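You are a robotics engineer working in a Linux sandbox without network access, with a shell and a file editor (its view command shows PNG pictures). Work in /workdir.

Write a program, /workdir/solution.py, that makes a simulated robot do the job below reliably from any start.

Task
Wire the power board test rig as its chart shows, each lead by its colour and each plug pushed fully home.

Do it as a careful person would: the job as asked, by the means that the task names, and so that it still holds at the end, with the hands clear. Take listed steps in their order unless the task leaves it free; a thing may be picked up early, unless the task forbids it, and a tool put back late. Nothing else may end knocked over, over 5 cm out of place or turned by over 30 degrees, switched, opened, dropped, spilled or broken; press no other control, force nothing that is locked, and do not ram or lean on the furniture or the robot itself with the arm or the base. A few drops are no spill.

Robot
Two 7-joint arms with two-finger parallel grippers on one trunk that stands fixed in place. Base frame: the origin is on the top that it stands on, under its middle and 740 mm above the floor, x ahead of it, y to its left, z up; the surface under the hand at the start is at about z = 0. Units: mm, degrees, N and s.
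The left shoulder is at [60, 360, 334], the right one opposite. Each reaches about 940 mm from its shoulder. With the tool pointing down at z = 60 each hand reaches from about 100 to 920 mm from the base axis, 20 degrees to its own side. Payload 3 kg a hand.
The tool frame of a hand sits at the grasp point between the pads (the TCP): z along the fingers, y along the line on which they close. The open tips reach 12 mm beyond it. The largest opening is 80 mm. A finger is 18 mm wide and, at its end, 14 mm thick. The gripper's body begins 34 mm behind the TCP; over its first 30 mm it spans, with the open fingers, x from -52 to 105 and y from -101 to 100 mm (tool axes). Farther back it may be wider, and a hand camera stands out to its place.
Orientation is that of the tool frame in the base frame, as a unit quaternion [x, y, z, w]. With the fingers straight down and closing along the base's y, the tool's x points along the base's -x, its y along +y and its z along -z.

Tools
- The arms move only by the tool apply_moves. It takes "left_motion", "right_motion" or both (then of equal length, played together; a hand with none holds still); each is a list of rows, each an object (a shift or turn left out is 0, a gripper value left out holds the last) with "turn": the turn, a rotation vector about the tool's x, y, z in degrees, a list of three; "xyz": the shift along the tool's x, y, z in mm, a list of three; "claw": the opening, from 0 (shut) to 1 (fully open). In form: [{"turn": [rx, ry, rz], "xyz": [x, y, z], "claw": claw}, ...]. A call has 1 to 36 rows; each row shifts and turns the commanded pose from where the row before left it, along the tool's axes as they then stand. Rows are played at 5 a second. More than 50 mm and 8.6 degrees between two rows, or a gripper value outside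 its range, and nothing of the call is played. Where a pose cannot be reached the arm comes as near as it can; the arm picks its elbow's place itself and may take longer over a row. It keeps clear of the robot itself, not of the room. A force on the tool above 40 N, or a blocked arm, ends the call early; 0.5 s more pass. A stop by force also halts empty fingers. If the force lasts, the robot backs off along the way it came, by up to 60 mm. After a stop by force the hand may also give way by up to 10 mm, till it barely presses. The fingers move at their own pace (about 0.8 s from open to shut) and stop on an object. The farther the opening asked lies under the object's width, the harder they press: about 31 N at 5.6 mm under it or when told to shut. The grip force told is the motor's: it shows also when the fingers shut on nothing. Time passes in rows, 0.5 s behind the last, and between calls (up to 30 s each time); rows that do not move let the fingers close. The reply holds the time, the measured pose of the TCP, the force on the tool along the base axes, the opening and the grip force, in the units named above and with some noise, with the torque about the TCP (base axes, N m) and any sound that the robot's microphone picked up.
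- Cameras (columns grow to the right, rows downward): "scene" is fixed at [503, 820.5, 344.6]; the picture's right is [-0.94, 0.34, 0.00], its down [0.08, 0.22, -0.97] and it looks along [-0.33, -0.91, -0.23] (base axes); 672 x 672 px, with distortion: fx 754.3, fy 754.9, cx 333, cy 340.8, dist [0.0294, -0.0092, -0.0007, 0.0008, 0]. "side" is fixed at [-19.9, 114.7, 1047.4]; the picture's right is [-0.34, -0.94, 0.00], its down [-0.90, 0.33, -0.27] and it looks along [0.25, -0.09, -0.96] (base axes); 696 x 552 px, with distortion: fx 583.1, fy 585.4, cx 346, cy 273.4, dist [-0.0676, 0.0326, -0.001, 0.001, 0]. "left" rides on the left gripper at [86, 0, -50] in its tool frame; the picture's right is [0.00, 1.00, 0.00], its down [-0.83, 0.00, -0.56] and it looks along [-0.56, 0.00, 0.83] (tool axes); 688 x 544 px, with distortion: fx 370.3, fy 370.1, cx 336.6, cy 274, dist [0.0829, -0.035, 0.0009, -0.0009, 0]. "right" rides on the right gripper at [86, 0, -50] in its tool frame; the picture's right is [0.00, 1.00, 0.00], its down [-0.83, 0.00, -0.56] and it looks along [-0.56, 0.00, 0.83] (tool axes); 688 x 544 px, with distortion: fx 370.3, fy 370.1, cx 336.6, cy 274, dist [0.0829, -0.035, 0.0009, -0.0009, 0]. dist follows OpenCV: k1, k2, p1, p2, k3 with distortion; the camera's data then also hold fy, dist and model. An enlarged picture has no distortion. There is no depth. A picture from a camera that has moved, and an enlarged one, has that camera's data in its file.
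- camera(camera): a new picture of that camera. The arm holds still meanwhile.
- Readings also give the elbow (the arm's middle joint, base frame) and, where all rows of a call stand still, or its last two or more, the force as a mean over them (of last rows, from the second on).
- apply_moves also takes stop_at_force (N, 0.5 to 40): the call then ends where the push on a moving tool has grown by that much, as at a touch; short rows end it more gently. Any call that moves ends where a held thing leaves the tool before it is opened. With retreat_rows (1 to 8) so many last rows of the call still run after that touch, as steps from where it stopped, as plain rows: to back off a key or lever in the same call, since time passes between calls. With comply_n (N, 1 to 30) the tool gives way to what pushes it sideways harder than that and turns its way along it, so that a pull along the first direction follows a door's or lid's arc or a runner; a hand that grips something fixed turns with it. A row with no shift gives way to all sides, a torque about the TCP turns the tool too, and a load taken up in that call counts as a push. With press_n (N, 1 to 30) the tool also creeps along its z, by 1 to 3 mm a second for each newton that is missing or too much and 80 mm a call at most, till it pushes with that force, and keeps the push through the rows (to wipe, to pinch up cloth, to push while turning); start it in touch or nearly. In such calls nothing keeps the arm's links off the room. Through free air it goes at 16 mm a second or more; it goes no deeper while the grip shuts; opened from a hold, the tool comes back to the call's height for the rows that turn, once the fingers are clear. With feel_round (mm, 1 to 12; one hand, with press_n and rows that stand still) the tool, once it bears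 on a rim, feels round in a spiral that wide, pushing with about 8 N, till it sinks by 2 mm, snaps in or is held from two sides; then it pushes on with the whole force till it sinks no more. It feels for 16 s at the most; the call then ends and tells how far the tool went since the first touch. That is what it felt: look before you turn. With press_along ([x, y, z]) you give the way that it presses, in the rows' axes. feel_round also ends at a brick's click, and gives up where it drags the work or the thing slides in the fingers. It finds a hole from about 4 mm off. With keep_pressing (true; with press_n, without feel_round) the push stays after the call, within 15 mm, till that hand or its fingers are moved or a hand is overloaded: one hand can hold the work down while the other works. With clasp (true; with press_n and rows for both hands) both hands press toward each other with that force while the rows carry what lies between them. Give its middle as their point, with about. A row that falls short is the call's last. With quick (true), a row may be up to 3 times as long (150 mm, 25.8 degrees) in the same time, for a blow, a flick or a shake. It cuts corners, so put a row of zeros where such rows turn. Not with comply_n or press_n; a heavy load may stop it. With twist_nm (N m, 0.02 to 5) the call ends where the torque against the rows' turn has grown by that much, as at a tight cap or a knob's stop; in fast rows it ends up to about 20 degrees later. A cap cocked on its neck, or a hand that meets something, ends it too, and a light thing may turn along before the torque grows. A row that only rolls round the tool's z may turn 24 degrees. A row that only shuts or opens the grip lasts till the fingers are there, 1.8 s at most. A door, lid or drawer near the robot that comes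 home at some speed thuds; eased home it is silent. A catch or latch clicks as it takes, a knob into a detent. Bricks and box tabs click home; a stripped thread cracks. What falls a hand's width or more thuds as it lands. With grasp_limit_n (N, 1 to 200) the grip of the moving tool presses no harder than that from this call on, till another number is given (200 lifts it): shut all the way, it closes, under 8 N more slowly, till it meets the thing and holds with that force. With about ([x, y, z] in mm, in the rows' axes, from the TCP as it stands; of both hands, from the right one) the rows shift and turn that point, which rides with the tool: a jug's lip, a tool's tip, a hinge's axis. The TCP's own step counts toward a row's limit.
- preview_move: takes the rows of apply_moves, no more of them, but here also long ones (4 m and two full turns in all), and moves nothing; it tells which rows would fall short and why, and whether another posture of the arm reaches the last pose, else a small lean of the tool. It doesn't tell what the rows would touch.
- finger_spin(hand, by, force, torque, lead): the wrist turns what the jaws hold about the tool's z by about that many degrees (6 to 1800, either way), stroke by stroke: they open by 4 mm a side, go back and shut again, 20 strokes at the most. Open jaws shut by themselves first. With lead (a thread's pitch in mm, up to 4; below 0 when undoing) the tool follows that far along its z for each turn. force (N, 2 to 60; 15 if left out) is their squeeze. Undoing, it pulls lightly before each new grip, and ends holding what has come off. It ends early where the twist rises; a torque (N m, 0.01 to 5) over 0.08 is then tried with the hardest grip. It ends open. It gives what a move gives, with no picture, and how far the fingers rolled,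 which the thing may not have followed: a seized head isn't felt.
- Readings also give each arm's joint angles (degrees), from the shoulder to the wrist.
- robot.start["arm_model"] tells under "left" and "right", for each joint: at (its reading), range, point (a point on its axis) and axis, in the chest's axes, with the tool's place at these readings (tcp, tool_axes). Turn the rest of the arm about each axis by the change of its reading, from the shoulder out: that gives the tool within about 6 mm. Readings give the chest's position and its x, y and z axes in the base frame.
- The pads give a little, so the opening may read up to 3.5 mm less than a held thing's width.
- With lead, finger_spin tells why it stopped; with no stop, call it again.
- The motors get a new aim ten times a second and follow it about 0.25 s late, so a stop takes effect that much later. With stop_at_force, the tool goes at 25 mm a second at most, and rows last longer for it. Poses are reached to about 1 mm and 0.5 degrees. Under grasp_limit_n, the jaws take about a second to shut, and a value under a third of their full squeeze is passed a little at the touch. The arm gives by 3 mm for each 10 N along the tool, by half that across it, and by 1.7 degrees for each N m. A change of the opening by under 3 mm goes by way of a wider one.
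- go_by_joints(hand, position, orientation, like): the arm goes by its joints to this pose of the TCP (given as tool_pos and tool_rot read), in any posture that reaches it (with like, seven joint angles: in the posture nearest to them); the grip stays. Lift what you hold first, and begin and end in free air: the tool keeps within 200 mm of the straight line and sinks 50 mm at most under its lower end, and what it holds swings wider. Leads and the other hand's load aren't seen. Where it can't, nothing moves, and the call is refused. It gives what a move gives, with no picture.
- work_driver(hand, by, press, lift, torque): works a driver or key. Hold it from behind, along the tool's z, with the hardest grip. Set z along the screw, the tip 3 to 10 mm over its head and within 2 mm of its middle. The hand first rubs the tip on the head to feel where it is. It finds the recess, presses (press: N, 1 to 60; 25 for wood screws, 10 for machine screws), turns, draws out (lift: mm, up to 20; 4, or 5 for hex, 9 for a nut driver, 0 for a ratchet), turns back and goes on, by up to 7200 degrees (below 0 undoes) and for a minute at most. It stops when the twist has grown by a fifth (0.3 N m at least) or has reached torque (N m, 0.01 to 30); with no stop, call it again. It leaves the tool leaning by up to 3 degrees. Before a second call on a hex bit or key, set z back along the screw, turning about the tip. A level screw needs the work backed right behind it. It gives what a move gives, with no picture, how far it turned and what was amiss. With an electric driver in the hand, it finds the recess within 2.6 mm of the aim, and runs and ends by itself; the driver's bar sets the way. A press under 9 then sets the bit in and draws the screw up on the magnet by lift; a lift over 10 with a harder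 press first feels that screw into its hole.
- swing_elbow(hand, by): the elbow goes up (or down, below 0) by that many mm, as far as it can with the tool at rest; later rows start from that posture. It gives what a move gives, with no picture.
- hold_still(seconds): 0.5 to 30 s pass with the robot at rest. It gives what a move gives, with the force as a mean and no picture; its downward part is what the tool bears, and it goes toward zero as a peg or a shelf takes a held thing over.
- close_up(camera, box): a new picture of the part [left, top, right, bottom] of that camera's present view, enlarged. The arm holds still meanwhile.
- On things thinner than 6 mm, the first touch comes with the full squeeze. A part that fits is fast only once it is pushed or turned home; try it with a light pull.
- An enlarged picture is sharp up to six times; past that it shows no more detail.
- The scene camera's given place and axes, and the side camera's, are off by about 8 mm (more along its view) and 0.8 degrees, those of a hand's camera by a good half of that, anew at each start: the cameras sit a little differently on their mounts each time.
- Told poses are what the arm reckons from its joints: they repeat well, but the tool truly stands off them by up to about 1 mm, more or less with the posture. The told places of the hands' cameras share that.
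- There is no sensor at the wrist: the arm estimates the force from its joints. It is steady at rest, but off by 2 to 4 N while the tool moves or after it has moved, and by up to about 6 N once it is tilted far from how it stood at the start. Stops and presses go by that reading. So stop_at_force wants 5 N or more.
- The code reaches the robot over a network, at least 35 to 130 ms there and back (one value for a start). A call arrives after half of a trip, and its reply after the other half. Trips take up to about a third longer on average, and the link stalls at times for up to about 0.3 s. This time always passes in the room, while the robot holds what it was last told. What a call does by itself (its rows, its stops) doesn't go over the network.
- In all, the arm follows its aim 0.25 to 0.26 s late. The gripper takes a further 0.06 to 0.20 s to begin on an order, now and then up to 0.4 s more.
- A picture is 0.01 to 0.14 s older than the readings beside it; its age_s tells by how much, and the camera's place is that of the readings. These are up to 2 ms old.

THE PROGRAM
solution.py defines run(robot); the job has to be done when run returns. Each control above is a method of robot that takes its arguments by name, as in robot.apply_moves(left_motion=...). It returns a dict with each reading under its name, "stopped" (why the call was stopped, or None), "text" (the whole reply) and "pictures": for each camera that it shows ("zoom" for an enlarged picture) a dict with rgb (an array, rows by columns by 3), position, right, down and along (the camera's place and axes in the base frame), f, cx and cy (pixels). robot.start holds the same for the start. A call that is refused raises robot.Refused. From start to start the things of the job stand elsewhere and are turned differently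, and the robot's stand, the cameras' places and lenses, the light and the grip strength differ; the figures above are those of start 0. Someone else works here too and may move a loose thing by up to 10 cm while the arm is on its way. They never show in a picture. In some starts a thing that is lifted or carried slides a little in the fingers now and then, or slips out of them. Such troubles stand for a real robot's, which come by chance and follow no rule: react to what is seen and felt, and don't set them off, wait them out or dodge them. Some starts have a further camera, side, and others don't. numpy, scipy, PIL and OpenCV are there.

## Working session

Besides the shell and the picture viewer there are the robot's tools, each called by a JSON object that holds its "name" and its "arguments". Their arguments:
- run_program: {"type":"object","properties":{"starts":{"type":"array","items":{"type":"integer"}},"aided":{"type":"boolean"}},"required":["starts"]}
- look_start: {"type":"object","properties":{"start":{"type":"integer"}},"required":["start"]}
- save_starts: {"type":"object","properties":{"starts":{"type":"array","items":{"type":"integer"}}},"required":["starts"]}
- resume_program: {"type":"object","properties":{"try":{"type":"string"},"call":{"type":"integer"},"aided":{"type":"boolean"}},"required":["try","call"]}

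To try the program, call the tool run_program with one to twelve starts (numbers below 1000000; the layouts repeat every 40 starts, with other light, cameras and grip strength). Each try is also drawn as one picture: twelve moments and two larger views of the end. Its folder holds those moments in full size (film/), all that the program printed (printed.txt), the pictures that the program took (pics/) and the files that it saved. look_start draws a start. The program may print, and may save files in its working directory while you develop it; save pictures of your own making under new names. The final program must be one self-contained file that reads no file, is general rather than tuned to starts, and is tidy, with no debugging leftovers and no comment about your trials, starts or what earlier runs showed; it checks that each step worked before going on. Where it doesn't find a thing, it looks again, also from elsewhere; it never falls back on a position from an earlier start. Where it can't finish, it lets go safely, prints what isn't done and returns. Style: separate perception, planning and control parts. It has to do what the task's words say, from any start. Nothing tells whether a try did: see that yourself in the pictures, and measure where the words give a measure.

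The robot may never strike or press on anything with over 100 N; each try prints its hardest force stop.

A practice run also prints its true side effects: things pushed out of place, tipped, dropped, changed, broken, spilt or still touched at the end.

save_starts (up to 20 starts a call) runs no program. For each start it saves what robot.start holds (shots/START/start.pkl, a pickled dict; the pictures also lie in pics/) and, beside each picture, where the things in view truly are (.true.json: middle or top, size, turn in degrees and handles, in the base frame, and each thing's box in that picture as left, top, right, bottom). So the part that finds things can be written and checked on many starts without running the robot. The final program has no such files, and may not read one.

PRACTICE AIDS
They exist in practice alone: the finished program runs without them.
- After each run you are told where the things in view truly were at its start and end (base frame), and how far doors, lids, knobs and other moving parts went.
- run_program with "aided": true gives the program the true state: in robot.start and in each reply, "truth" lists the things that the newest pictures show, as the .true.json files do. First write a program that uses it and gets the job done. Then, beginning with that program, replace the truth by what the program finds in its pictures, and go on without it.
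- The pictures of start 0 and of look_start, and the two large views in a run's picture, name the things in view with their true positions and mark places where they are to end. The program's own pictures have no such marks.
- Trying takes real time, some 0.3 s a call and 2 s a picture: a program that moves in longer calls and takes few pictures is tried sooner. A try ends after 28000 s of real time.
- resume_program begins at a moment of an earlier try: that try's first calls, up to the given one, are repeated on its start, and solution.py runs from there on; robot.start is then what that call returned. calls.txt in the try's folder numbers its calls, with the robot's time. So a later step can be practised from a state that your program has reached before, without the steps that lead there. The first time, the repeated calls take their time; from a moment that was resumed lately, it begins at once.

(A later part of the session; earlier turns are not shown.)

{"name": "run_program", "arguments": {"starts": [186,175,30,31,32,33,34,35,36,37,38,39]}}

```text
start 186: the program ran to its end; ended at 1607 s after 906 calls; force stops 0; side effects: none; picture: runs/049_start186/film.png
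truly, at the start (base frame, mm): red test lead middle [133.0, 57.0, 2.0]; red banana plug middle [124.0, 209.0, 6.0], turned -2.0 degrees; red banana plug middle [143.0, -94.0, 6.0], turned -2.0 degrees; yellow test lead middle [211.0, 21.0, 2.0]; yellow banana plug middle [235.0, 171.0, 6.0], turned -14.0 degrees; yellow banana plug middle [188.0, -129.0, 6.0], turned -14.0 degrees; black test lead middle [293.0, 54.0, 2.0]; black banana plug middle [289.0, 261.0, 6.0], turned -1.0 degrees; black banana plug middle [297.0, -153.0, 6.0], turned -1.0 degrees; blue test lead middle [170.0, -60.0, 2.0]; blue banana plug middle [152.0, 91.0, 6.0], turned 2.0 degrees; blue banana plug middle [187.0, -211.0, 6.0], turned 2.0 degrees; green test lead middle [245.0, -147.0, 2.0]; green banana plug middle [277.0, 2.0, 6.0], turned -17.0 degrees; green banana plug middle [213.0, -296.0, 6.0], turned -17.0 degrees; wiring chart middle [586.0, -14.0, 133.0], turned -92.0 degrees
truly, at the end (base frame, mm): red test lead middle [367.0, 138.0, 75.0]; red banana plug middle [358.0, 232.0, 49.0], turned -176.0 degrees; red banana plug middle [358.0, 110.0, 50.0], turned 97.0 degrees; yellow test lead middle [331.0, 17.0, 64.0]; yellow banana plug middle [358.0, 66.0, 49.0], turned -177.0 degrees; yellow banana plug middle [358.0, -5.0, 49.0], turned 46.0 degrees; black test lead middle [342.0, 68.0, 59.0]; black banana plug middle [358.0, 188.0, 49.0], turned 135.0 degrees; black banana plug middle [358.0, -43.0, 49.0], turned 90.0 degrees; blue test lead middle [331.0, -114.0, 66.0]; blue banana plug middle [358.0, -81.0, 49.0], turned 90.0 degrees; blue banana plug middle [358.0, -190.0, 50.0], turned -9.0 degrees; green test lead middle [353.0, -165.0, 79.0]; green banana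 plug middle [358.0, -119.0, 49.0], turned -180.0 degrees; green banana plug middle [358.0, -234.0, 49.0], turned -101.0 degrees
The left hand is to drag the green lead.
The right hand is to plug the black lead.
The left hand is to rake the black lead.
The left hand is to plug the black lead.
The left hand is to plug the green lead.
The left hand is to plug the green lead.
The right hand is to plug the yellow lead.
The left hand is to plug the yellow lead.
The left hand is to plug the blue lead.
The left hand is to plug the blue lead.
The right hand is to plug the red lead.
The left hand is to plug the red lead.
Setback: go_by_joints was refused: it found no way there; nothing moved.
The right hand is to plug the red lead.
The rig is wired as its chart shows.

start 175: the program ran to its end; ended at 1489 s after 705 calls; force stops 1, the hardest at 40 N; side effects: none; picture: runs/049_start175/film.png
truly, at the start (base frame, mm): red test lead middle [189.0, 54.0, 3.0]; red banana plug middle [208.0, 205.0, 6.0], turned -12.0 degrees; red banana plug middle [177.0, -97.0, 6.0], turned -87.0 degrees; yellow test lead middle [165.0, -102.0, 2.0]; yellow banana plug middle [213.0, 42.0, 6.0], turned -24.0 degrees; yellow banana plug middle [120.0, -247.0, 6.0], turned -19.0 degrees; black test lead middle [291.0, -46.0, 2.0]; black banana plug middle [273.0, 160.0, 6.0], turned 2.0 degrees; black banana plug middle [309.0, -252.0, 6.0], turned 3.0 degrees; blue test lead middle [180.0, -232.0, 3.0]; blue banana plug middle [116.0, -94.0, 6.0], turned -59.0 degrees; blue banana plug middle [234.0, -374.0, 6.0], turned 13.0 degrees; green test lead middle [287.0, -182.0, 2.0]; green banana plug middle [268.0, -32.0, 6.0], turned 2.0 degrees; green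 banana plug middle [305.0, -333.0, 6.0], turned 2.0 degrees; wiring chart middle [596.0, -160.0, 133.0], turned -91.0 degrees
truly, at the end (base frame, mm): red test lead middle [378.0, 71.0, 122.0]; red banana plug middle [358.0, 132.0, 49.0], turned 134.0 degrees; red banana plug middle [358.0, 10.0, 49.0], turned 0.0 degrees; yellow test lead middle [335.0, -76.0, 76.0]; yellow banana plug middle [358.0, -34.0, 49.0], turned 180.0 degrees; yellow banana plug middle [358.0, -105.0, 49.0], turned 50.0 degrees; black test lead middle [391.0, -43.0, 75.0]; black banana plug middle [358.0, 88.0, 49.0], turned -179.0 degrees; black banana plug middle [358.0, -143.0, 49.0], turned -45.0 degrees; blue test lead middle [327.0, -228.0, 119.0]; blue banana plug middle [358.0, -290.0, 49.0], turned -180.0 degrees; blue banana plug middle [358.0, -181.0, 49.0], turned -43.0 degrees; green test lead middle [355.0, -267.0, 96.0]; green banana plug middle [358.0, -334.0, 49.0], turned 135.0 degrees; green banana plug middle [358.0, -219.0, 49.0], turned 0.0 degrees
The left hand is to drag the green lead.
Setback: the fingers came down on something.
The left hand is to drag the black lead.
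Setback: the left hand was stopped in row 12 (left hand): the force on the tool changed by as much as was asked; the commanded pose now lies on the row's line, as far along as the tool got.
The right hand is to plug the black lead.
The right hand is to drag the black lead.
The left hand is to plug the black lead.
The left hand is to drag the green lead.
The left hand is to plug the green lead.
The left hand is to plug the green lead.
The left hand is to drag the red lead.
The left hand is to plug the red lead.
The right hand is to plug the red lead.
The right hand is to plug the yellow lead.
The left hand is to plug the yellow lead.
The right hand is to drag the blue lead.
The left hand is to plug the blue lead.
The left hand is to plug the blue lead.
The rig is wired as its chart shows.

start 30: the program ran to its end; ended at 1547 s after 784 calls; force stops 0; side effects: none; picture: runs/049_start30/film.png
truly, at the start (base frame, mm): red test lead middle [152.0, 131.0, 2.0]; red banana plug middle [150.0, 283.0, 6.0], turned -4.0 degrees; red banana plug middle [155.0, -21.0, 6.0], turned -4.0 degrees; yellow test lead middle [183.0, 60.0, 5.0]; yellow banana plug middle [121.0, 198.0, 6.0], turned -60.0 degrees; yellow banana plug middle [236.0, -82.0, 6.0], turned 15.0 degrees; black test lead middle [303.0, 68.0, 2.0]; black banana plug middle [305.0, 275.0, 6.0], turned -3.0 degrees; black banana plug middle [301.0, -139.0, 6.0], turned -3.0 degrees; blue test lead middle [193.0, 8.0, 2.0]; blue banana plug middle [220.0, 156.0, 6.0], turned -12.0 degrees; blue banana plug middle [176.0, -142.0, 6.0], turned -6.0 degrees; green test lead middle [271.0, -87.0, 2.0]; green banana plug middle [284.0, 65.0, 6.0], turned -10.0 degrees; green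 banana plug middle [259.0, -238.0, 6.0], turned -10.0 degrees; wiring chart middle [597.0, 46.0, 133.0], turned -91.0 degrees
truly, at the end (base frame, mm): red test lead middle [369.0, 197.0, 66.0]; red banana plug middle [358.0, 282.0, 49.0], turned -167.0 degrees; red banana plug middle [358.0, 160.0, 49.0], turned 4.0 degrees; yellow test lead middle [321.0, 90.0, 73.0]; yellow banana plug middle [358.0, 116.0, 49.0], turned -179.0 degrees; yellow banana plug middle [358.0, 45.0, 49.0], turned 48.0 degrees; black test lead middle [334.0, 120.0, 81.0]; black banana plug middle [358.0, 238.0, 49.0], turned 45.0 degrees; black banana plug middle [358.0, 7.0, 49.0], turned -1.0 degrees; blue test lead middle [328.0, -89.0, 68.0]; blue banana plug middle [358.0, -31.0, 49.0], turned 134.0 degrees; blue banana plug middle [358.0, -140.0, 49.0], turned 1.0 degrees; green test lead middle [359.0, -120.0, 91.0]; green banana plug middle [358.0, -69.0, 49.0], turned 135.0 degrees; green banana plug middle [358.0, -184.0, 49.0], turned -1.0 degrees
The left hand is to plug the green lead.
The left hand is to rake the green lead.
The right hand is to plug the green lead.
The right hand is to rake the black lead.
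The right hand is to plug the yellow lead.
The left hand is to plug the yellow lead.
The left hand is to plug the blue lead.
The right hand is to plug the blue lead.
The right hand is to drag the red lead.
The right hand is to plug the red lead.
The right hand is to plug the red lead.
The right hand is to plug the red lead.
The left hand is to rake the black lead.
The right hand is to drag the black lead.
The right hand is to drag the black lead.
The left hand is to plug the black lead.
The right hand is to plug the black lead.
The rig is wired as its chart shows.

start 31: the program ran to its end; ended at 1721 s after 842 calls; force stops 0; side effects: none; picture: runs/049_start31/film.png
truly, at the start (base frame, mm): red test lead middle [92.0, -4.0, 2.0]; red banana plug middle [70.0, 147.0, 6.0], turned 3.0 degrees; red banana plug middle [113.0, -154.0, 6.0], turned 3.0 degrees; yellow test lead middle [295.0, 105.0, 2.0]; yellow banana plug middle [272.0, 255.0, 6.0], turned -2.0 degrees; yellow banana plug middle [330.0, -43.0, 6.0], turned 6.0 degrees; black test lead middle [251.0, -50.0, 2.0]; black banana plug middle [251.0, 157.0, 6.0], turned 0.0 degrees; black banana plug middle [238.0, -256.0, 6.0], turned -8.0 degrees; blue test lead middle [203.0, -140.0, 2.0]; blue banana plug middle [207.0, 12.0, 6.0], turned -6.0 degrees; blue banana plug middle [199.0, -291.0, 6.0], turned -7.0 degrees; green test lead middle [273.0, -117.0, 3.0]; green banana plug middle [221.0, 23.0, 6.0], turned -56.0 degrees; green banana plug middle [290.0, -268.0, 6.0], turned -3.0 degrees; wiring chart middle [584.0, -4.0, 133.0], turned -92.0 degrees
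truly, at the end (base frame, mm): red test lead middle [327.0, 165.0, 116.0]; red banana plug middle [358.0, 232.0, 49.0], turned 135.0 degrees; red banana plug middle [358.0, 110.0, 49.0], turned 91.0 degrees; yellow test lead middle [326.0, 35.0, 80.0]; yellow banana plug middle [358.0, 66.0, 49.0], turned -46.0 degrees; yellow banana plug middle [358.0, -5.0, 49.0], turned 136.0 degrees; black test lead middle [401.0, 69.0, 91.0]; black banana plug middle [358.0, 188.0, 49.0], turned -179.0 degrees; black banana plug middle [358.0, -43.0, 49.0], turned 45.0 degrees; blue test lead middle [333.0, -130.0, 126.0]; blue banana plug middle [358.0, -81.0, 49.0], turned -180.0 degrees; blue banana plug middle [358.0, -190.0, 49.0], turned -43.0 degrees; green test lead middle [352.0, -167.0, 103.0]; green banana plug middle [358.0, -119.0, 49.0], turned -135.0 degrees; green banana plug middle [358.0, -234.0, 49.0], turned -48.0 degrees
The right hand is to rake the yellow lead.
The right hand is to drag the yellow lead.
The right hand is to plug the yellow lead.
The left hand is to plug the yellow lead.
Setback: the fingers came down on something.
The left hand is to drag the yellow lead.
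Setback: the fingers came down on something.
The left hand is to rake the yellow lead.
The right hand is to drag the yellow lead.
The left hand is to plug the yellow lead.
The left hand is to plug the green lead.
The left hand is to drag the green lead.
The left hand is to drag the green lead.
The right hand is to plug the green lead.
The right hand is to plug the black lead.
The left hand is to plug the black lead.
The left hand is to drag the blue lead.
The right hand is to plug the blue lead.
The left hand is to plug the blue lead.
The right hand is to drag the red lead.
The right hand is to plug the red lead.
The left hand is to plug the red lead.
Setback: the left hand was stopped in row 5 (left hand): the arm was blocked (arm near the robot's body); the commanded pose is now the measured one.
The right hand is to drag the red lead.
The left hand is to plug the red lead.
The rig is wired as its chart shows.

start 32: the program ran to its end; ended at 1425 s after 676 calls; force stops 0; side effects: none; picture: runs/049_start32/film.png
truly, at the start (base frame, mm): red test lead middle [139.0, 25.0, 2.0]; red banana plug middle [160.0, 176.0, 6.0], turned -13.0 degrees; red banana plug middle [118.0, -125.0, 6.0], turned -13.0 degrees; yellow test lead middle [223.0, 33.0, 5.0]; yellow banana plug middle [253.0, 181.0, 6.0], turned 170.0 degrees; yellow banana plug middle [232.0, -116.0, 6.0], turned 11.0 degrees; black test lead middle [305.0, 10.0, 2.0]; black banana plug middle [305.0, 217.0, 6.0], turned -3.0 degrees; black banana plug middle [305.0, -197.0, 6.0], turned -3.0 degrees; blue test lead middle [165.0, -60.0, 3.0]; blue banana plug middle [129.0, 87.0, 6.0], turned -71.0 degrees; blue banana plug middle [194.0, -209.0, 6.0], turned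 6.0 degrees; green test lead middle [230.0, -40.0, 2.0]; green banana plug middle [193.0, 106.0, 6.0], turned 13.0 degrees; green banana plug middle [253.0, -190.0, 6.0], turned 3.0 degrees; wiring chart middle [585.0, 1.0, 133.0], turned -91.0 degrees
truly, at the end (base frame, mm): red test lead middle [328.0, 173.0, 119.0]; red banana plug middle [358.0, 232.0, 49.0], turned 179.0 degrees; red banana plug middle [358.0, 110.0, 49.0], turned 46.0 degrees; yellow test lead middle [321.0, 25.0, 75.0]; yellow banana plug middle [358.0, 66.0, 49.0], turned 134.0 degrees; yellow banana plug middle [358.0, -5.0, 49.0], turned 94.0 degrees; black test lead middle [366.0, 43.0, 72.0]; black banana plug middle [358.0, 188.0, 49.0], turned -178.0 degrees; black banana plug middle [358.0, -43.0, 49.0], turned 94.0 degrees; blue test lead middle [359.0, -108.0, 83.0]; blue banana plug middle [358.0, -81.0, 50.0], turned 119.0 degrees; blue banana plug middle [358.0, -190.0, 49.0], turned -1.0 degrees; green test lead middle [379.0, -150.0, 67.0]; green banana plug middle [358.0, -119.0, 50.0], turned 84.0 degrees; green banana plug middle [358.0, -234.0, 49.0], turned -18.0 degrees
The right hand is to rake the black lead.
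The left hand is to plug the black lead.
Setback: the fingers came down on something.
The right hand is to plug the black lead.
The left hand is to plug the black lead.
Setback: go_by_joints was refused: it found no way there; nothing moved.
The right hand is to plug the yellow lead.
Setback: the right arm has no safe posture at [207.  65. 259. 180.  10.].
Setback: the right arm has no safe posture at [234. 135. 275. 180.   3.].
The left hand is to plug the yellow lead.
The left hand is to plug the green lead.
The left hand is to plug the green lead.
The left hand is to plug the blue lead.
The left hand is to plug the blue lead.
The right hand is to plug the red lead.
The left hand is to plug the red lead.
Setback: the left hand was stopped in row 5 (left hand): the arm was blocked (arm near the robot's body); the commanded pose is now the measured one.
The right hand is to drag the red lead.
The left hand is to plug the red lead.
The rig is wired as its chart shows.

start 33: the program ran to its end; ended at 1256 s after 651 calls; force stops 0; side effects: none; picture: runs/049_start33/film.png
truly, at the start (base frame, mm): red test lead middle [167.0, 45.0, 2.0]; red banana plug middle [156.0, 196.0, 6.0], turned -1.0 degrees; red banana plug middle [178.0, -107.0, 6.0], turned -1.0 degrees; yellow test lead middle [225.0, 80.0, 2.0]; yellow banana plug middle [204.0, 231.0, 6.0], turned 3.0 degrees; yellow banana plug middle [246.0, -70.0, 6.0], turned 4.0 degrees; black test lead middle [302.0, 87.0, 2.0]; black banana plug middle [292.0, 294.0, 6.0], turned 0.0 degrees; black banana plug middle [313.0, -120.0, 6.0], turned 0.0 degrees; blue test lead middle [211.0, 16.0, 2.0]; blue banana plug middle [208.0, 168.0, 6.0], turned -4.0 degrees; blue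 banana plug middle [215.0, -136.0, 6.0], turned -3.0 degrees; green test lead middle [259.0, -41.0, 2.0]; green banana plug middle [268.0, 111.0, 6.0], turned -8.0 degrees; green banana plug middle [251.0, -192.0, 6.0], turned -8.0 degrees; wiring chart middle [599.0, 61.0, 133.0], turned -90.0 degrees
truly, at the end (base frame, mm): red test lead middle [371.0, 216.0, 93.0]; red banana plug middle [358.0, 282.0, 49.0], turned 45.0 degrees; red banana plug middle [358.0, 160.0, 49.0], turned -1.0 degrees; yellow test lead middle [323.0, 88.0, 74.0]; yellow banana plug middle [358.0, 116.0, 49.0], turned 180.0 degrees; yellow banana plug middle [358.0, 45.0, 49.0], turned 1.0 degrees; black test lead middle [400.0, 127.0, 82.0]; black banana plug middle [358.0, 238.0, 49.0], turned -178.0 degrees; black banana plug middle [358.0, 7.0, 49.0], turned -1.0 degrees; blue test lead middle [329.0, -72.0, 114.0]; blue banana plug middle [358.0, -31.0, 49.0], turned 90.0 degrees; blue banana plug middle [358.0, -140.0, 49.0], turned -1.0 degrees; green test lead middle [396.0, -127.0, 97.0]; green banana plug middle [358.0, -69.0, 49.0], turned 134.0 degrees; green banana plug middle [358.0, -184.0, 50.0], turned 1.0 degrees
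The left hand is to plug the green lead.
The right hand is to plug the green lead.
The right hand is to drag the black lead.
The left hand is to plug the black lead.
The right hand is to plug the black lead.
The left hand is to plug the yellow lead.
The right hand is to plug the yellow lead.
The left hand is to plug the blue lead.
The right hand is to plug the blue lead.
The left hand is to plug the red lead.
The right hand is to drag the red lead.
The right hand is to plug the red lead.
The rig is wired as its chart shows.

start 34: the program ran to its end; ended at 2742 s after 1455 calls; force stops 3, the hardest at 40 N; side effects: none; picture: runs/049_start34/film.png
truly, at the start (base frame, mm): red test lead middle [116.0, 46.0, 2.0]; red banana plug middle [165.0, 190.0, 6.0], turned -24.0 degrees; red banana plug middle [67.0, -98.0, 6.0], turned -24.0 degrees; yellow test lead middle [196.0, 95.0, 2.0]; yellow banana plug middle [230.0, 244.0, 6.0], turned -18.0 degrees; yellow banana plug middle [162.0, -53.0, 6.0], turned -18.0 degrees; black test lead middle [301.0, -32.0, 2.0]; black banana plug middle [288.0, 175.0, 6.0], turned 1.0 degrees; black banana plug middle [314.0, -238.0, 6.0], turned 1.0 degrees; blue test lead middle [195.0, -143.0, 2.0]; blue banana plug middle [211.0, 8.0, 6.0], turned -11.0 degrees; blue banana plug middle [179.0, -294.0, 6.0], turned -11.0 degrees; green test lead middle [285.0, -163.0, 2.0]; green banana plug middle [276.0, -11.0, 6.0], turned -2.0 degrees; green banana plug middle [294.0, -315.0, 6.0], turned -2.0 degrees; wiring chart middle [598.0, -15.0, 133.0], turned -89.0 degrees
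truly, at the end (base frame, mm): red test lead middle [352.0, 150.0, 80.0]; red banana plug middle [358.0, 232.0, 49.0], turned -179.0 degrees; red banana plug middle [358.0, 110.0, 49.0], turned 46.0 degrees; yellow test lead middle [343.0, 69.0, 99.0]; yellow banana plug middle [358.0, 66.0, 49.0], turned 1.0 degrees; yellow banana plug middle [358.0, -5.0, 49.0], turned -89.0 degrees; black test lead middle [376.0, 58.0, 70.0]; black banana plug middle [358.0, 188.0, 49.0], turned -180.0 degrees; black banana plug middle [358.0, -43.0, 49.0], turned 45.0 degrees; blue test lead middle [326.0, -125.0, 90.0]; blue banana plug middle [358.0, -81.0, 49.0], turned 180.0 degrees; blue banana plug middle [358.0, -190.0, 49.0], turned -43.0 degrees; green test lead middle [325.0, -178.0, 100.0]; green banana plug middle [358.0, -119.0, 49.0], turned 176.0 degrees; green banana plug middle [358.0, -234.0, 49.0], turned -135.0 degrees
The right hand is to plug the black lead.
The left hand is to rake the black lead.
The left hand is to plug the black lead.
The left hand is to plug the green lead.
The left hand is to rake the green lead.
Setback: the fingers came down on something.
The left hand is to plug the green lead.
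Setback: the fingers stand 2.6 mm apart, which is not what they should hold.
The left hand is to drag the yellow lead.
The right hand is to plug the yellow lead.
The left hand is to drag the blue lead.
The right hand is to plug the blue lead.
The left hand is to plug the blue lead.
The right hand is to plug the red lead.
The right hand is to plug the red lead.
The left hand is to drag the green lead.
Setback: the left hand was stopped in row 10 (left hand): the force on the tool changed by as much as was asked; the commanded pose now lies on the row's line, as far along as the tool got.
The left hand is to drag the yellow lead.
Setback: the left hand was stopped in row 8 (left hand): the force on the tool changed by as much as was asked; the commanded pose now lies on the row's line, as far along as the tool got.
The right hand is to drag the yellow lead.
The left hand is to plug the yellow lead.
Setback: the yellow plug is not where it was seen.
The right hand is to plug the yellow lead.
Setback: the yellow plug is not where it was seen.
The left hand is to drag the yellow lead.
Setback: the fingers stand 2.6 mm apart, which is not what they should hold.
The right hand is to drag the yellow lead.
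The left hand is to drag the yellow lead.
The left hand is to drag the yellow lead.
The left hand is to drag the yellow lead.
The left hand is to drag the yellow lead.
The left hand is to drag the yellow lead.
The left hand is to plug the yellow lead.
The left hand is to rake the yellow lead.
The left hand is to plug the yellow lead.
The left hand is to drag the green lead.
The left hand is to drag the green lead.
The left hand is to drag the green lead.
The left hand is to plug the green lead.
The rig is wired as its chart shows.

start 35: the program ran to its end; ended at 2115 s after 1031 calls; force stops 1, the hardest at 40 N; side effects: none; picture: runs/049_start35/film.png
truly, at the start (base frame, mm): red test lead middle [149.0, 126.0, 2.0]; red banana plug middle [203.0, 268.0, 6.0], turned -26.0 degrees; red banana plug middle [95.0, -16.0, 6.0], turned -26.0 degrees; yellow test lead middle [224.0, -34.0, 3.0]; yellow banana plug middle [240.0, 116.0, 6.0], turned -4.0 degrees; yellow banana plug middle [177.0, -177.0, 6.0], turned -38.0 degrees; black test lead middle [274.0, 48.0, 2.0]; black banana plug middle [256.0, 254.0, 6.0], turned 2.0 degrees; black banana plug middle [292.0, -158.0, 6.0], turned 2.0 degrees; blue test lead middle [237.0, -167.0, 2.0]; blue banana plug middle [206.0, -18.0, 6.0], turned 7.0 degrees; blue banana plug middle [267.0, -316.0, 6.0], turned 7.0 degrees; green test lead middle [261.0, -146.0, 7.0]; green banana plug middle [317.0, -4.0, 6.0], turned 159.0 degrees; green banana plug middle [219.0, -292.0, 6.0], turned -17.0 degrees; wiring chart middle [599.0, 13.0, 133.0], turned -89.0 degrees
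truly, at the end (base frame, mm): red test lead middle [328.0, 165.0, 118.0]; red banana plug middle [358.0, 232.0, 49.0], turned -179.0 degrees; red banana plug middle [358.0, 110.0, 49.0], turned 45.0 degrees; yellow test lead middle [332.0, 35.0, 59.0]; yellow banana plug middle [358.0, 66.0, 49.0], turned 179.0 degrees; yellow banana plug middle [358.0, -5.0, 49.0], turned 1.0 degrees; black test lead middle [327.0, 70.0, 60.0]; black banana plug middle [358.0, 188.0, 49.0], turned -136.0 degrees; black banana plug middle [358.0, -43.0, 49.0], turned 1.0 degrees; blue test lead middle [360.0, -116.0, 79.0]; blue banana plug middle [358.0, -81.0, 49.0], turned 44.0 degrees; blue banana plug middle [358.0, -190.0, 49.0], turned -4.0 degrees; green test lead middle [352.0, -160.0, 86.0]; green banana plug middle [358.0, -119.0, 49.0], turned -2.0 degrees; green banana plug middle [358.0, -234.0, 49.0], turned 131.0 degrees
The left hand is to drag the green lead.
The left hand is to drag the green lead.
The left hand is to rake the green lead.
The right hand is to rake the green lead.
The left hand is to plug the green lead.
The right hand is to plug the green lead.
The left hand is to plug the black lead.
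The right hand is to plug the black lead.
The left hand is to plug the yellow lead.
The right hand is to plug the yellow lead.
The left hand is to drag the blue lead.
The left hand is to plug the blue lead.
The left hand is to drag the blue lead.
Setback: the blue lead is not where it was seen.
The left hand is to plug the blue lead.
Setback: the blue plug is not where it was seen.
The left hand is to drag the blue lead.
The left hand is to drag the blue lead.
The left hand is to drag the blue lead.
The left hand is to drag the blue lead.
The left hand is to drag the blue lead.
The left hand is to drag the blue lead.
The left hand is to drag the blue lead.
The left hand is to drag the blue lead.
The right hand is to drag the red lead.
The left hand is to plug the blue lead.
The right hand is to plug the red lead.
The left hand is to plug the red lead.
Setback: go_by_joints was refused: it found no way there; nothing moved.
The right hand is to drag the red lead.
The left hand is to plug the red lead.
The rig is wired as its chart shows.

start 36: the program ran to its end; ended at 1432 s after 695 calls; force stops 0; side effects: none; picture: runs/049_start36/film.png
truly, at the start (base frame, mm): red test lead middle [157.0, -3.0, 2.0]; red banana plug middle [176.0, 147.0, 6.0], turned -11.0 degrees; red banana plug middle [129.0, -153.0, 6.0], turned -18.0 degrees; yellow test lead middle [213.0, 27.0, 2.0]; yellow banana plug middle [238.0, 177.0, 6.0], turned -16.0 degrees; yellow banana plug middle [189.0, -122.0, 6.0], turned -15.0 degrees; black test lead middle [303.0, 4.0, 2.0]; black banana plug middle [301.0, 211.0, 6.0], turned -2.0 degrees; black banana plug middle [306.0, -203.0, 6.0], turned -2.0 degrees; blue test lead middle [168.0, -102.0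, 3.0]; blue banana plug middle [245.0, 28.0, 6.0], turned -124.0 degrees; blue banana plug middle [114.0, -244.0, 6.0], turned -23.0 degrees; green test lead middle [264.0, -110.0, 2.0]; green banana plug middle [271.0, 42.0, 6.0], turned -8.0 degrees; green banana plug middle [258.0, -262.0, 6.0], turned -8.0 degrees; wiring chart middle [593.0, 49.0, 133.0], turned -92.0 degrees
truly, at the end (base frame, mm): red test lead middle [327.0, 165.0, 117.0]; red banana plug middle [358.0, 232.0, 49.0], turned -180.0 degrees; red banana plug middle [358.0, 110.0, 49.0], turned 45.0 degrees; yellow test lead middle [365.0, 60.0, 94.0]; yellow banana plug middle [358.0, 66.0, 49.0], turned 132.0 degrees; yellow banana plug middle [358.0, -5.0, 49.0], turned -1.0 degrees; black test lead middle [373.0, 55.0, 68.0]; black banana plug middle [358.0, 188.0, 49.0], turned -180.0 degrees; black banana plug middle [358.0, -43.0, 49.0], turned 45.0 degrees; blue test lead middle [326.0, -133.0, 72.0]; blue banana plug middle [358.0, -81.0, 49.0], turned -178.0 degrees; blue banana plug middle [358.0, -190.0, 49.0], turned 45.0 degrees; green test lead middle [331.0, -165.0, 117.0]; green banana plug middle [358.0, -119.0, 49.0], turned 136.0 degrees; green banana plug middle [358.0, -234.0, 49.0], turned 1.0 degrees
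The left hand is to rake the black lead.
The right hand is to plug the black lead.
The left hand is to plug the black lead.
The right hand is to plug the green lead.
Setback: the fingers came down on something.
The right hand is to plug the blue lead.
The left hand is to plug the blue lead.
The left hand is to drag the green lead.
The left hand is to plug the green lead.
The left hand is to rake the green lead.
The right hand is to plug the green lead.
The left hand is to plug the yellow lead.
The right hand is to rake the yellow lead.
The right hand is to plug the yellow lead.
The right hand is to plug the red lead.
The left hand is to plug the red lead.
Setback: the left hand was stopped in row 5 (left hand): the arm was blocked (arm near the robot's body); the commanded pose is now the measured one.
The right hand is to drag the red lead.
The left hand is to plug the red lead.
The rig is wired as its chart shows.

start 37: the program ran to its end; ended at 1216 s after 604 calls; force stops 0; side effects: none; picture: runs/049_start37/film.png
truly, at the start (base frame, mm): red test lead middle [112.0, 21.0, 2.0]; red banana plug middle [75.0, 169.0, 6.0], turned 9.0 degrees; red banana plug middle [149.0, -126.0, 6.0], turned 9.0 degrees; yellow test lead middle [228.0, 49.0, 3.0]; yellow banana plug middle [216.0, 201.0, 6.0], turned 1.0 degrees; yellow banana plug middle [237.0, -103.0, 6.0], turned -83.0 degrees; black test lead middle [292.0, -43.0, 2.0]; black banana plug middle [280.0, 164.0, 6.0], turned 1.0 degrees; black banana plug middle [304.0, -249.0, 6.0], turned 1.0 degrees; blue test lead middle [194.0, -184.0, 2.0]; blue banana plug middle [217.0, -34.0, 6.0], turned -14.0 degrees; blue banana plug middle [171.0, -334.0, 6.0], turned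 -14.0 degrees; green test lead middle [240.0, -86.0, 2.0]; green banana plug middle [194.0, 58.0, 6.0], turned 17.0 degrees; green banana plug middle [268.0, -235.0, 6.0], turned 4.0 degrees; wiring chart middle [595.0, -39.0, 133.0], turned -91.0 degrees
truly, at the end (base frame, mm): red test lead middle [328.0, 165.0, 118.0]; red banana plug middle [358.0, 232.0, 49.0], turned 179.0 degrees; red banana plug middle [358.0, 110.0, 49.0], turned 45.0 degrees; yellow test lead middle [323.0, 34.0, 71.0]; yellow banana plug middle [358.0, 66.0, 49.0], turned 180.0 degrees; yellow banana plug middle [358.0, -5.0, 49.0], turned 45.0 degrees; black test lead middle [402.0, 66.0, 90.0]; black banana plug middle [358.0, 188.0, 49.0], turned -180.0 degrees; black banana plug middle [358.0, -43.0, 49.0], turned 44.0 degrees; blue test lead middle [333.0, -125.0, 121.0]; blue banana plug middle [358.0, -81.0, 49.0], turned 135.0 degrees; blue banana plug middle [358.0, -190.0, 49.0], turned -1.0 degrees; green test lead middle [387.0, -175.0, 98.0]; green banana plug middle [358.0, -119.0, 49.0], turned 180.0 degrees; green banana plug middle [358.0, -234.0, 49.0], turned 0.0 degrees
The right hand is to plug the black lead.
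The left hand is to plug the black lead.
The right hand is to plug the yellow lead.
The left hand is to plug the yellow lead.
The left hand is to plug the green lead.
The left hand is to drag the green lead.
The left hand is to drag the green lead.
The right hand is to plug the green lead.
The left hand is to drag the blue lead.
The left hand is to plug the blue lead.
The left hand is to drag the blue lead.
The right hand is to plug the blue lead.
The right hand is to plug the red lead.
The left hand is to plug the red lead.
The rig is wired as its chart shows.

start 38: the program ran to its end; ended at 4389 s after 2403 calls; force stops 1, the hardest at 40 N; side effects: none; picture: runs/049_start38/film.png
truly, at the start (base frame, mm): red test lead middle [172.0, 59.0, 3.0]; red banana plug middle [225.0, 201.0, 6.0], turned -22.0 degrees; red banana plug middle [105.0, -78.0, 6.0], turned -120.0 degrees; yellow test lead middle [180.0, 90.0, 4.0]; yellow banana plug middle [160.0, 240.0, 6.0], turned 3.0 degrees; yellow banana plug middle [191.0, -61.0, 6.0], turned -90.0 degrees; black test lead middle [239.0, 97.0, 2.0]; black banana plug middle [242.0, 304.0, 6.0], turned -3.0 degrees; black banana plug middle [236.0, -110.0, 6.0], turned -3.0 degrees; blue test lead middle [127.0, -63.0, 2.0]; blue banana plug middle [153.0, 86.0, 6.0], turned -14.0 degrees; blue banana plug middle [98.0, -212.0, 6.0], turned -17.0 degrees; green test lead middle [190.0, 8.0, 4.0]; green banana plug middle [148.0, 153.0, 6.0], turned 2.0 degrees; green banana plug middle [206.0, -142.0, 6.0], turned -21.0 degrees; wiring chart middle [532.0, 25.0, 133.0], turned -92.0 degrees
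truly, at the end (base frame, mm): red test lead middle [286.0, 81.0, 63.0]; red banana plug middle [265.0, -48.0, 17.0], turned -154.0 degrees; red banana plug middle [266.0, 161.0, 18.0], turned 57.0 degrees; yellow test lead middle [318.0, 79.0, 77.0]; yellow banana plug middle [308.0, 116.0, 49.0], turned -135.0 degrees; yellow banana plug middle [308.0, 45.0, 49.0], turned 90.0 degrees; black test lead middle [289.0, 106.0, 54.0]; black banana plug middle [308.0, 238.0, 49.0], turned 180.0 degrees; black banana plug middle [308.0, 7.0, 49.0], turned 43.0 degrees; blue test lead middle [283.0, -63.0, 74.0]; blue banana plug middle [308.0, -31.0, 49.0], turned -180.0 degrees; blue banana plug middle [308.0, -140.0, 49.0], turned -90.0 degrees; green test lead middle [317.0, -116.0, 74.0]; green banana plug middle [308.0, -69.0, 49.0], turned -180.0 degrees; green banana plug middle [308.0, -184.0, 49.0], turned -52.0 degrees
left hand is to rake the red lead.
Setback: the red lead is not where it was seen.
The right hand is to rake the red lead.
Setback: the red lead is not where it was seen.
Setback: go_by_joints was refused: it found no way there; nothing moved.
The right hand is to rake the red lead.
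Setback: the red lead is not where it was seen.
Setback: go_by_joints was refused: it found no way there; nothing moved.
The left hand is to rake the red lead.
Setback: the red lead is not where it was seen.
The left hand is to rake the red lead.
Setback: the red lead is not where it was seen.
The right hand is to rake the red lead.
Setback: the red lead is not where it was seen.
Setback: go_by_joints was refused: it found no way there; nothing moved.
The left hand is to rake the red lead.
Setback: the red lead is not where it was seen.
The right hand is to rake the red lead.
Setback: the red lead is not where it was seen.
Setback: go_by_joints was refused: it found no way there; nothing moved.
The right hand is to rake the red lead.
Setback: the red lead is not where it was seen.
Setback: go_by_joints was refused: it found no way there; nothing moved.
The right hand is to rake the red lead.
Setback: the red lead is not where it was seen.
Setback: go_by_joints was refused: it found no way there; nothing moved.
The right hand is to rake the red lead.
Setback: the red lead is not where it was seen.
Setback: go_by_joints was refused: it found no way there; nothing moved.
The left hand is to rake the red lead.
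Setback: the red lead is not where it was seen.
The left hand is to rake the red lead.
Setback: the red lead is not where it was seen.
The right hand is to rake the red lead.
Setback: the red lead is not where it was seen.
Setback: go_by_joints was refused: it found no way there; nothing moved.
The right hand is to rake the red lead.
Setback: the red lead is not where it was seen.
Setback: go_by_joints was refused: it found no way there; nothing moved.
The left hand is to rake the red lead.
Setback: the red lead is not where it was seen.
The right hand is to rake the red lead.
Setback: the red lead is not where it was seen.
Setback: go_by_joints was refused: it found no way there; nothing moved.
The left hand is to rake the red lead.
Setback: the red lead is not where it was seen.
The right hand is to rake the red lead.
Setback: the red lead is not where it was seen.
Not done: the red plug of socket 1 from the left is not in; the red plug of socket 3 from the left is not in.

start 39: the program ran to its end; ended at 1428 s after 724 calls; force stops 1, the hardest at 40 N; side effects: none; picture: runs/049_start39/film.png
truly, at the start (base frame, mm): red test lead middle [125.0, -2.0, 2.0]; red banana plug middle [122.0, 150.0, 6.0], turned -3.0 degrees; red banana plug middle [129.0, -154.0, 6.0], turned -3.0 degrees; yellow test lead middle [217.0, 99.0, 2.0]; yellow banana plug middle [206.0, 250.0, 6.0], turned -1.0 degrees; yellow banana plug middle [229.0, -53.0, 6.0], turned -1.0 degrees; black test lead middle [305.0, 44.0, 2.0]; black banana plug middle [308.0, 251.0, 6.0], turned -4.0 degrees; black banana plug middle [301.0, -163.0, 6.0], turned -4.0 degrees; blue test lead middle [164.0, -117.0, 5.0]; blue banana plug middle [111.0, 26.0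, 6.0], turned 19.0 degrees; blue banana plug middle [212.0, -261.0, 6.0], turned -159.0 degrees; green test lead middle [269.0, -126.0, 2.0]; green banana plug middle [281.0, 25.0, 6.0], turned -9.0 degrees; green banana plug middle [258.0, -278.0, 6.0], turned -9.0 degrees; wiring chart middle [600.0, -3.0, 133.0], turned -90.0 degrees
truly, at the end (base frame, mm): red test lead middle [368.0, 159.0, 70.0]; red banana plug middle [358.0, 232.0, 49.0], turned -178.0 degrees; red banana plug middle [358.0, 110.0, 49.0], turned 46.0 degrees; yellow test lead middle [369.0, 33.0, 90.0]; yellow banana plug middle [358.0, 66.0, 50.0], turned 92.0 degrees; yellow banana plug middle [358.0, -5.0, 49.0], turned -2.0 degrees; black test lead middle [308.0, 64.0, 114.0]; black banana plug middle [358.0, 188.0, 49.0], turned 180.0 degrees; black banana plug middle [358.0, -43.0, 49.0], turned 45.0 degrees; blue test lead middle [363.0, -114.0, 75.0]; blue banana plug middle [358.0, -81.0, 49.0], turned -134.0 degrees; blue banana plug middle [358.0, -190.0, 49.0], turned -47.0 degrees; green test lead middle [348.0, -188.0, 66.0]; green banana plug middle [358.0, -119.0, 50.0], turned 46.0 degrees; green banana plug middle [358.0, -234.0, 49.0], turned 0.0 degrees
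The left hand is to plug the green lead.
The right hand is to plug the green lead.
The left hand is to drag the black lead.
The left hand is to drag the blue lead.
The left hand is to plug the blue lead.
The left hand is to drag the blue lead.
The left hand is to plug the blue lead.
The left hand is to plug the yellow lead.
The right hand is to plug the yellow lead.
The right hand is to plug the red lead.
The left hand is to plug the red lead.
Setback: go_by_joints was refused: it found no way there; nothing moved.
The right hand is to plug the red lead.
The right hand is to drag the black lead.
The right hand is to plug the black lead.
The left hand is to plug the black lead.
The rig is wired as its chart shows.
```

```bash
cd /workdir && cmp solution.py final_049.py && echo same && ls runs/049_start38 && cat runs/049_start38/printed.txt | head -80
```

```text
same
calls.txt
film
film.png
pics
printed.txt
solution.py
The right hand is to drag the black lead.
The right hand is to plug the black lead.
The left hand is to plug the black lead.
Setback: the right arm has no safe posture at [157.   6. 259. 180.  10.].
The right hand is to plug the green lead.
The left hand is to plug the green lead.
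Setback: the left arm has no safe posture at [ 158. -150.  259.  180.   10.].
The left hand is to drag the yellow lead.
The left hand is to plug the yellow lead.
The left hand is to drag the yellow lead.
The left hand is to drag the blue lead.
The right hand is to drag the blue lead.
The right hand is to plug the yellow lead.
The right hand is to plug the blue lead.
The left hand is to plug the blue lead.
The right hand is to rake the red lead.
The left hand is to plug the red lead.
Setback: the right arm has no safe posture at [184. 220. 275. 180.   3.].
Setback: the right arm has no safe posture at [157.   6. 259. 180.  10.].
Setback: the left arm has no safe posture at [ 158. -150.  259.  180.   10.].
The right hand is to rake the red lead.
Setback: the red lead is not where it was seen.
Setback: go_by_joints was refused: it found no way there; nothing moved.
The right hand is to rake the red lead.
Setback: the red lead is not where it was seen.
Setback: go_by_joints was refused: it found no way there; nothing moved.
The left hand is to rake the red lead.
Setback: the red lead is not where it was seen.
The left hand is to drag the red lead.
Setback: the left hand was stopped in row 8 (left hand): the force on the tool changed by as much as was asked; the commanded pose now lies on the row's line, as far along as the tool got.
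The left hand is to rake the red lead.
Setback: the red lead is not where it was seen.
The right hand is to rake the red lead.
Setback: the red lead is not where it was seen.
Setback: go_by_joints was refused: it found no way there; nothing moved.
The right hand is to rake the red lead.
Setback: the red lead is not where it was seen.
Setback: go_by_joints was refused: it found no way there; nothing moved.
The left hand is to rake the red lead.
Setback: the red lead is not where it was seen.
The right hand is to rake the red lead.
Setback: the red lead is not where it was seen.
Setback: go_by_joints was refused: it found no way there; nothing moved.
The left hand is to rake the red lead.
Setback: the red lead is not where it was seen.
The right hand is to rake the red lead.
Setback: the red lead is not where it was seen.
Setback: go_by_joints was refused: it found no way there; nothing moved.
The left hand is to rake the red lead.
Setback: the red lead is not where it was seen.
The right hand is to rake the red lead.
Setback: the red lead is not where it was seen.
Setback: go_by_joints was refused: it found no way there; nothing moved.
The right hand is to rake the red lead.
Setback: the red lead is not where it was seen.
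Setback: go_by_joints was refused: it found no way there; nothing moved.
The left hand is to rake the red lead.
Setback: the red lead is not where it was seen.
The left hand is to rake the red lead.
Setback: the red lead is not where it was seen.
The left hand is to rake the red lead.
Setback: the red lead is not where it was seen.
The right hand is to rake the red lead.
Setback: the red lead is not where it was seen.
Setback: go_by_joints was refused: it found no way there; nothing moved.
The left hand is to rake the red lead.
Setback: the red lead is not where it was seen.
The right hand is to rake the red lead.
Setback: the red lead is not where it was seen.
Setback: go_by_joints was refused: it found no way there; nothing moved.
The left hand is to rake the red lead.
Setback: the red lead is not where it was seen.
The right hand is to rake the red lead.
Setback: the red lead is not where it was seen.
Setback: go_by_joints was refused: it found no way there; nothing moved.
The left hand is to rake the red lead.
Setback: the red lead is not where it was seen.
The right hand is to rake the red lead.
Setback: the red lead is not where it was seen.
Setback: go_by_joints was refused: it found no way there; nothing moved.
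```

View /workdir/runs/049_start38/film.png

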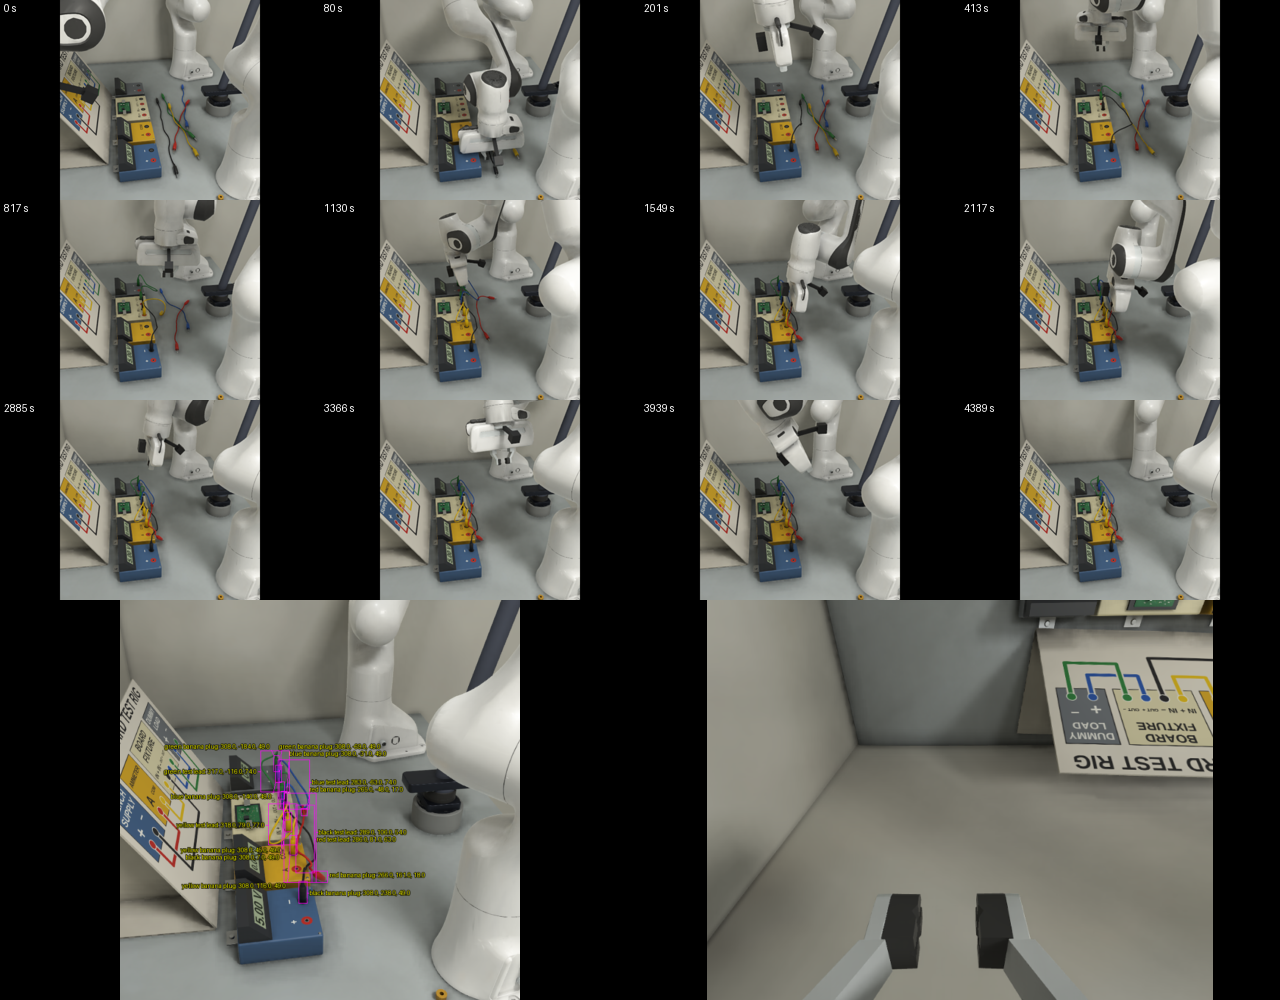

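```bash
cd /workdir && tail -4 runs/049_start38/printed.txt; ls runs/049_start38/film; head -3 runs/049_start38/calls.txt | cut -c1-250; echo; awk '{print}' runs/049_start38/calls.txt | wc -l; ls runs/049_start38/pics | wc -l; ls runs/049_start38/pics | grep -v json | head -200 | tr '\n' ' '
```

```text
Setback: the red lead is not where it was seen.
The right hand is to rake the red lead.
Setback: the red lead is not where it was seen.
Not done: the red plug of socket 1 from the left is not in; the red plug of socket 3 from the left is not in.
00_0s.png
01_80s.png
02_201s.png
03_413s.png
04_817s.png
05_1130s.png
06_1549s.png
07_2117s.png
08_2885s.png
09_3366s.png
10_3939s.png
11_4389s.png
1 1.4 s apply_moves
2 3.3 s apply_moves
3 4.7 s apply_moves

2380
1012
000_left.png 000_right.png 000_scene.png 000_side.png 009_left.png 013_left.png 016_left.png 020_left.png 023_left.png 029_right.png 033_right.png 036_right.png 040_right.png 044_right.png 047_right.png 051_right.png 060_right.png 065_right.png 084_right.png 088_right.png 094_right.png 099_right.png 1003_right.png 1006_right.png 1012_right.png 1016_right.png 1021_right.png 1024_right.png 1029_right.png 1033_right.png 1039_right.png 1042_right.png 1048_right.png 1052_right.png 1056_right.png 1059_right.png 1065_left.png 1069_left.png 1076_left.png 1079_left.png 1084_left.png 1089_left.png 1093_left.png 1097_left.png 1100_left.png 1105_right.png 1109_right.png 1115_right.png 1118_right.png 1124_right.png 1128_right.png 1132_right.png 1135_right.png 1141_left.png 1146_left.png 1152_left.png 1155_left.png 1160_left.png 1165_left.png 1169_left.png 1173_left.png 1176_left.png 1181_right.png 1185_right.png 1191_right.png 1194_right.png 1200_right.png 1204_right.png 1208_right.png 1211_right.png 1218_left.png 1222_left.png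 1228_left.png 1231_left.png 1236_left.png 1241_left.png 1245_left.png 1249_left.png 1252_left.png 1257_right.png 1261_right.png 1267_right.png 1270_right.png 1276_right.png 1280_right.png 1285_right.png 1288_right.png 1295_right.png 1299_right.png 1305_right.png 1308_right.png 1314_right.png 1318_right.png 131_right.png 1322_right.png 1325_right.png 132_zoom.png 1331_left.png 1335_left.png 1341_left.png 1344_left.png 1349_left.png 1355_left.png 1359_left.png 135_right.png 1363_left.png 1366_left.png 1371_left.png 1375_left.png 1381_left.png 1384_left.png 1389_left.png 1394_left.png 1398_left.png 139_right.png 1402_left.png 1405_left.png 1411_left.png 1415_left.png 1421_left.png 1424_left.png 1429_left.png 1435_left.png 1439_left.png 1443_left.png 1446_left.png 144_left.png 1451_right.png 1455_right.png 1461_right.png 1464_right.png 1470_right.png 1474_right.png 1478_right.png 1481_right.png 1487_left.png 1491_left.png 1497_left.png 149_left.png 1500_left.png 1505_left.png 1510_left.png 1515_left.png 1519_left.png 1522_left.png 1527_right.png 1531_right.png 1537_right.png 1540_right.png 1546_right.png 1550_right.png 1554_right.png 1557_right.png 1563_left.png 1567_left.png 1573_left.png 1576_left.png 1581_left.png 1586_left.png 1590_left.png 1594_left.png 1597_left.png 1603_right.png 1607_right.png 1613_right.png 1616_right.png 1622_right.png 1626_right.png 1630_right.png 1633_right.png 1639_left.png 1643_left.png 1649_left.png 1652_left.png 1657_left.png 1662_left.png 1666_left.png 1670_left.png 1673_left.png 1678_right.png 1682_right.png 1689_right.png 1692_right.png 1698_right.png 1702_right.png 1706_right.png 1709_right.png 1716_right.png 1720_right.png 1726_right.png 1729_right.png 1735_right.png 1739_right.png 1743_right.png 1746_right.png 1752_left.png 1756_left.png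 1762_left.png 1765_left.png 1770_left.png 
```

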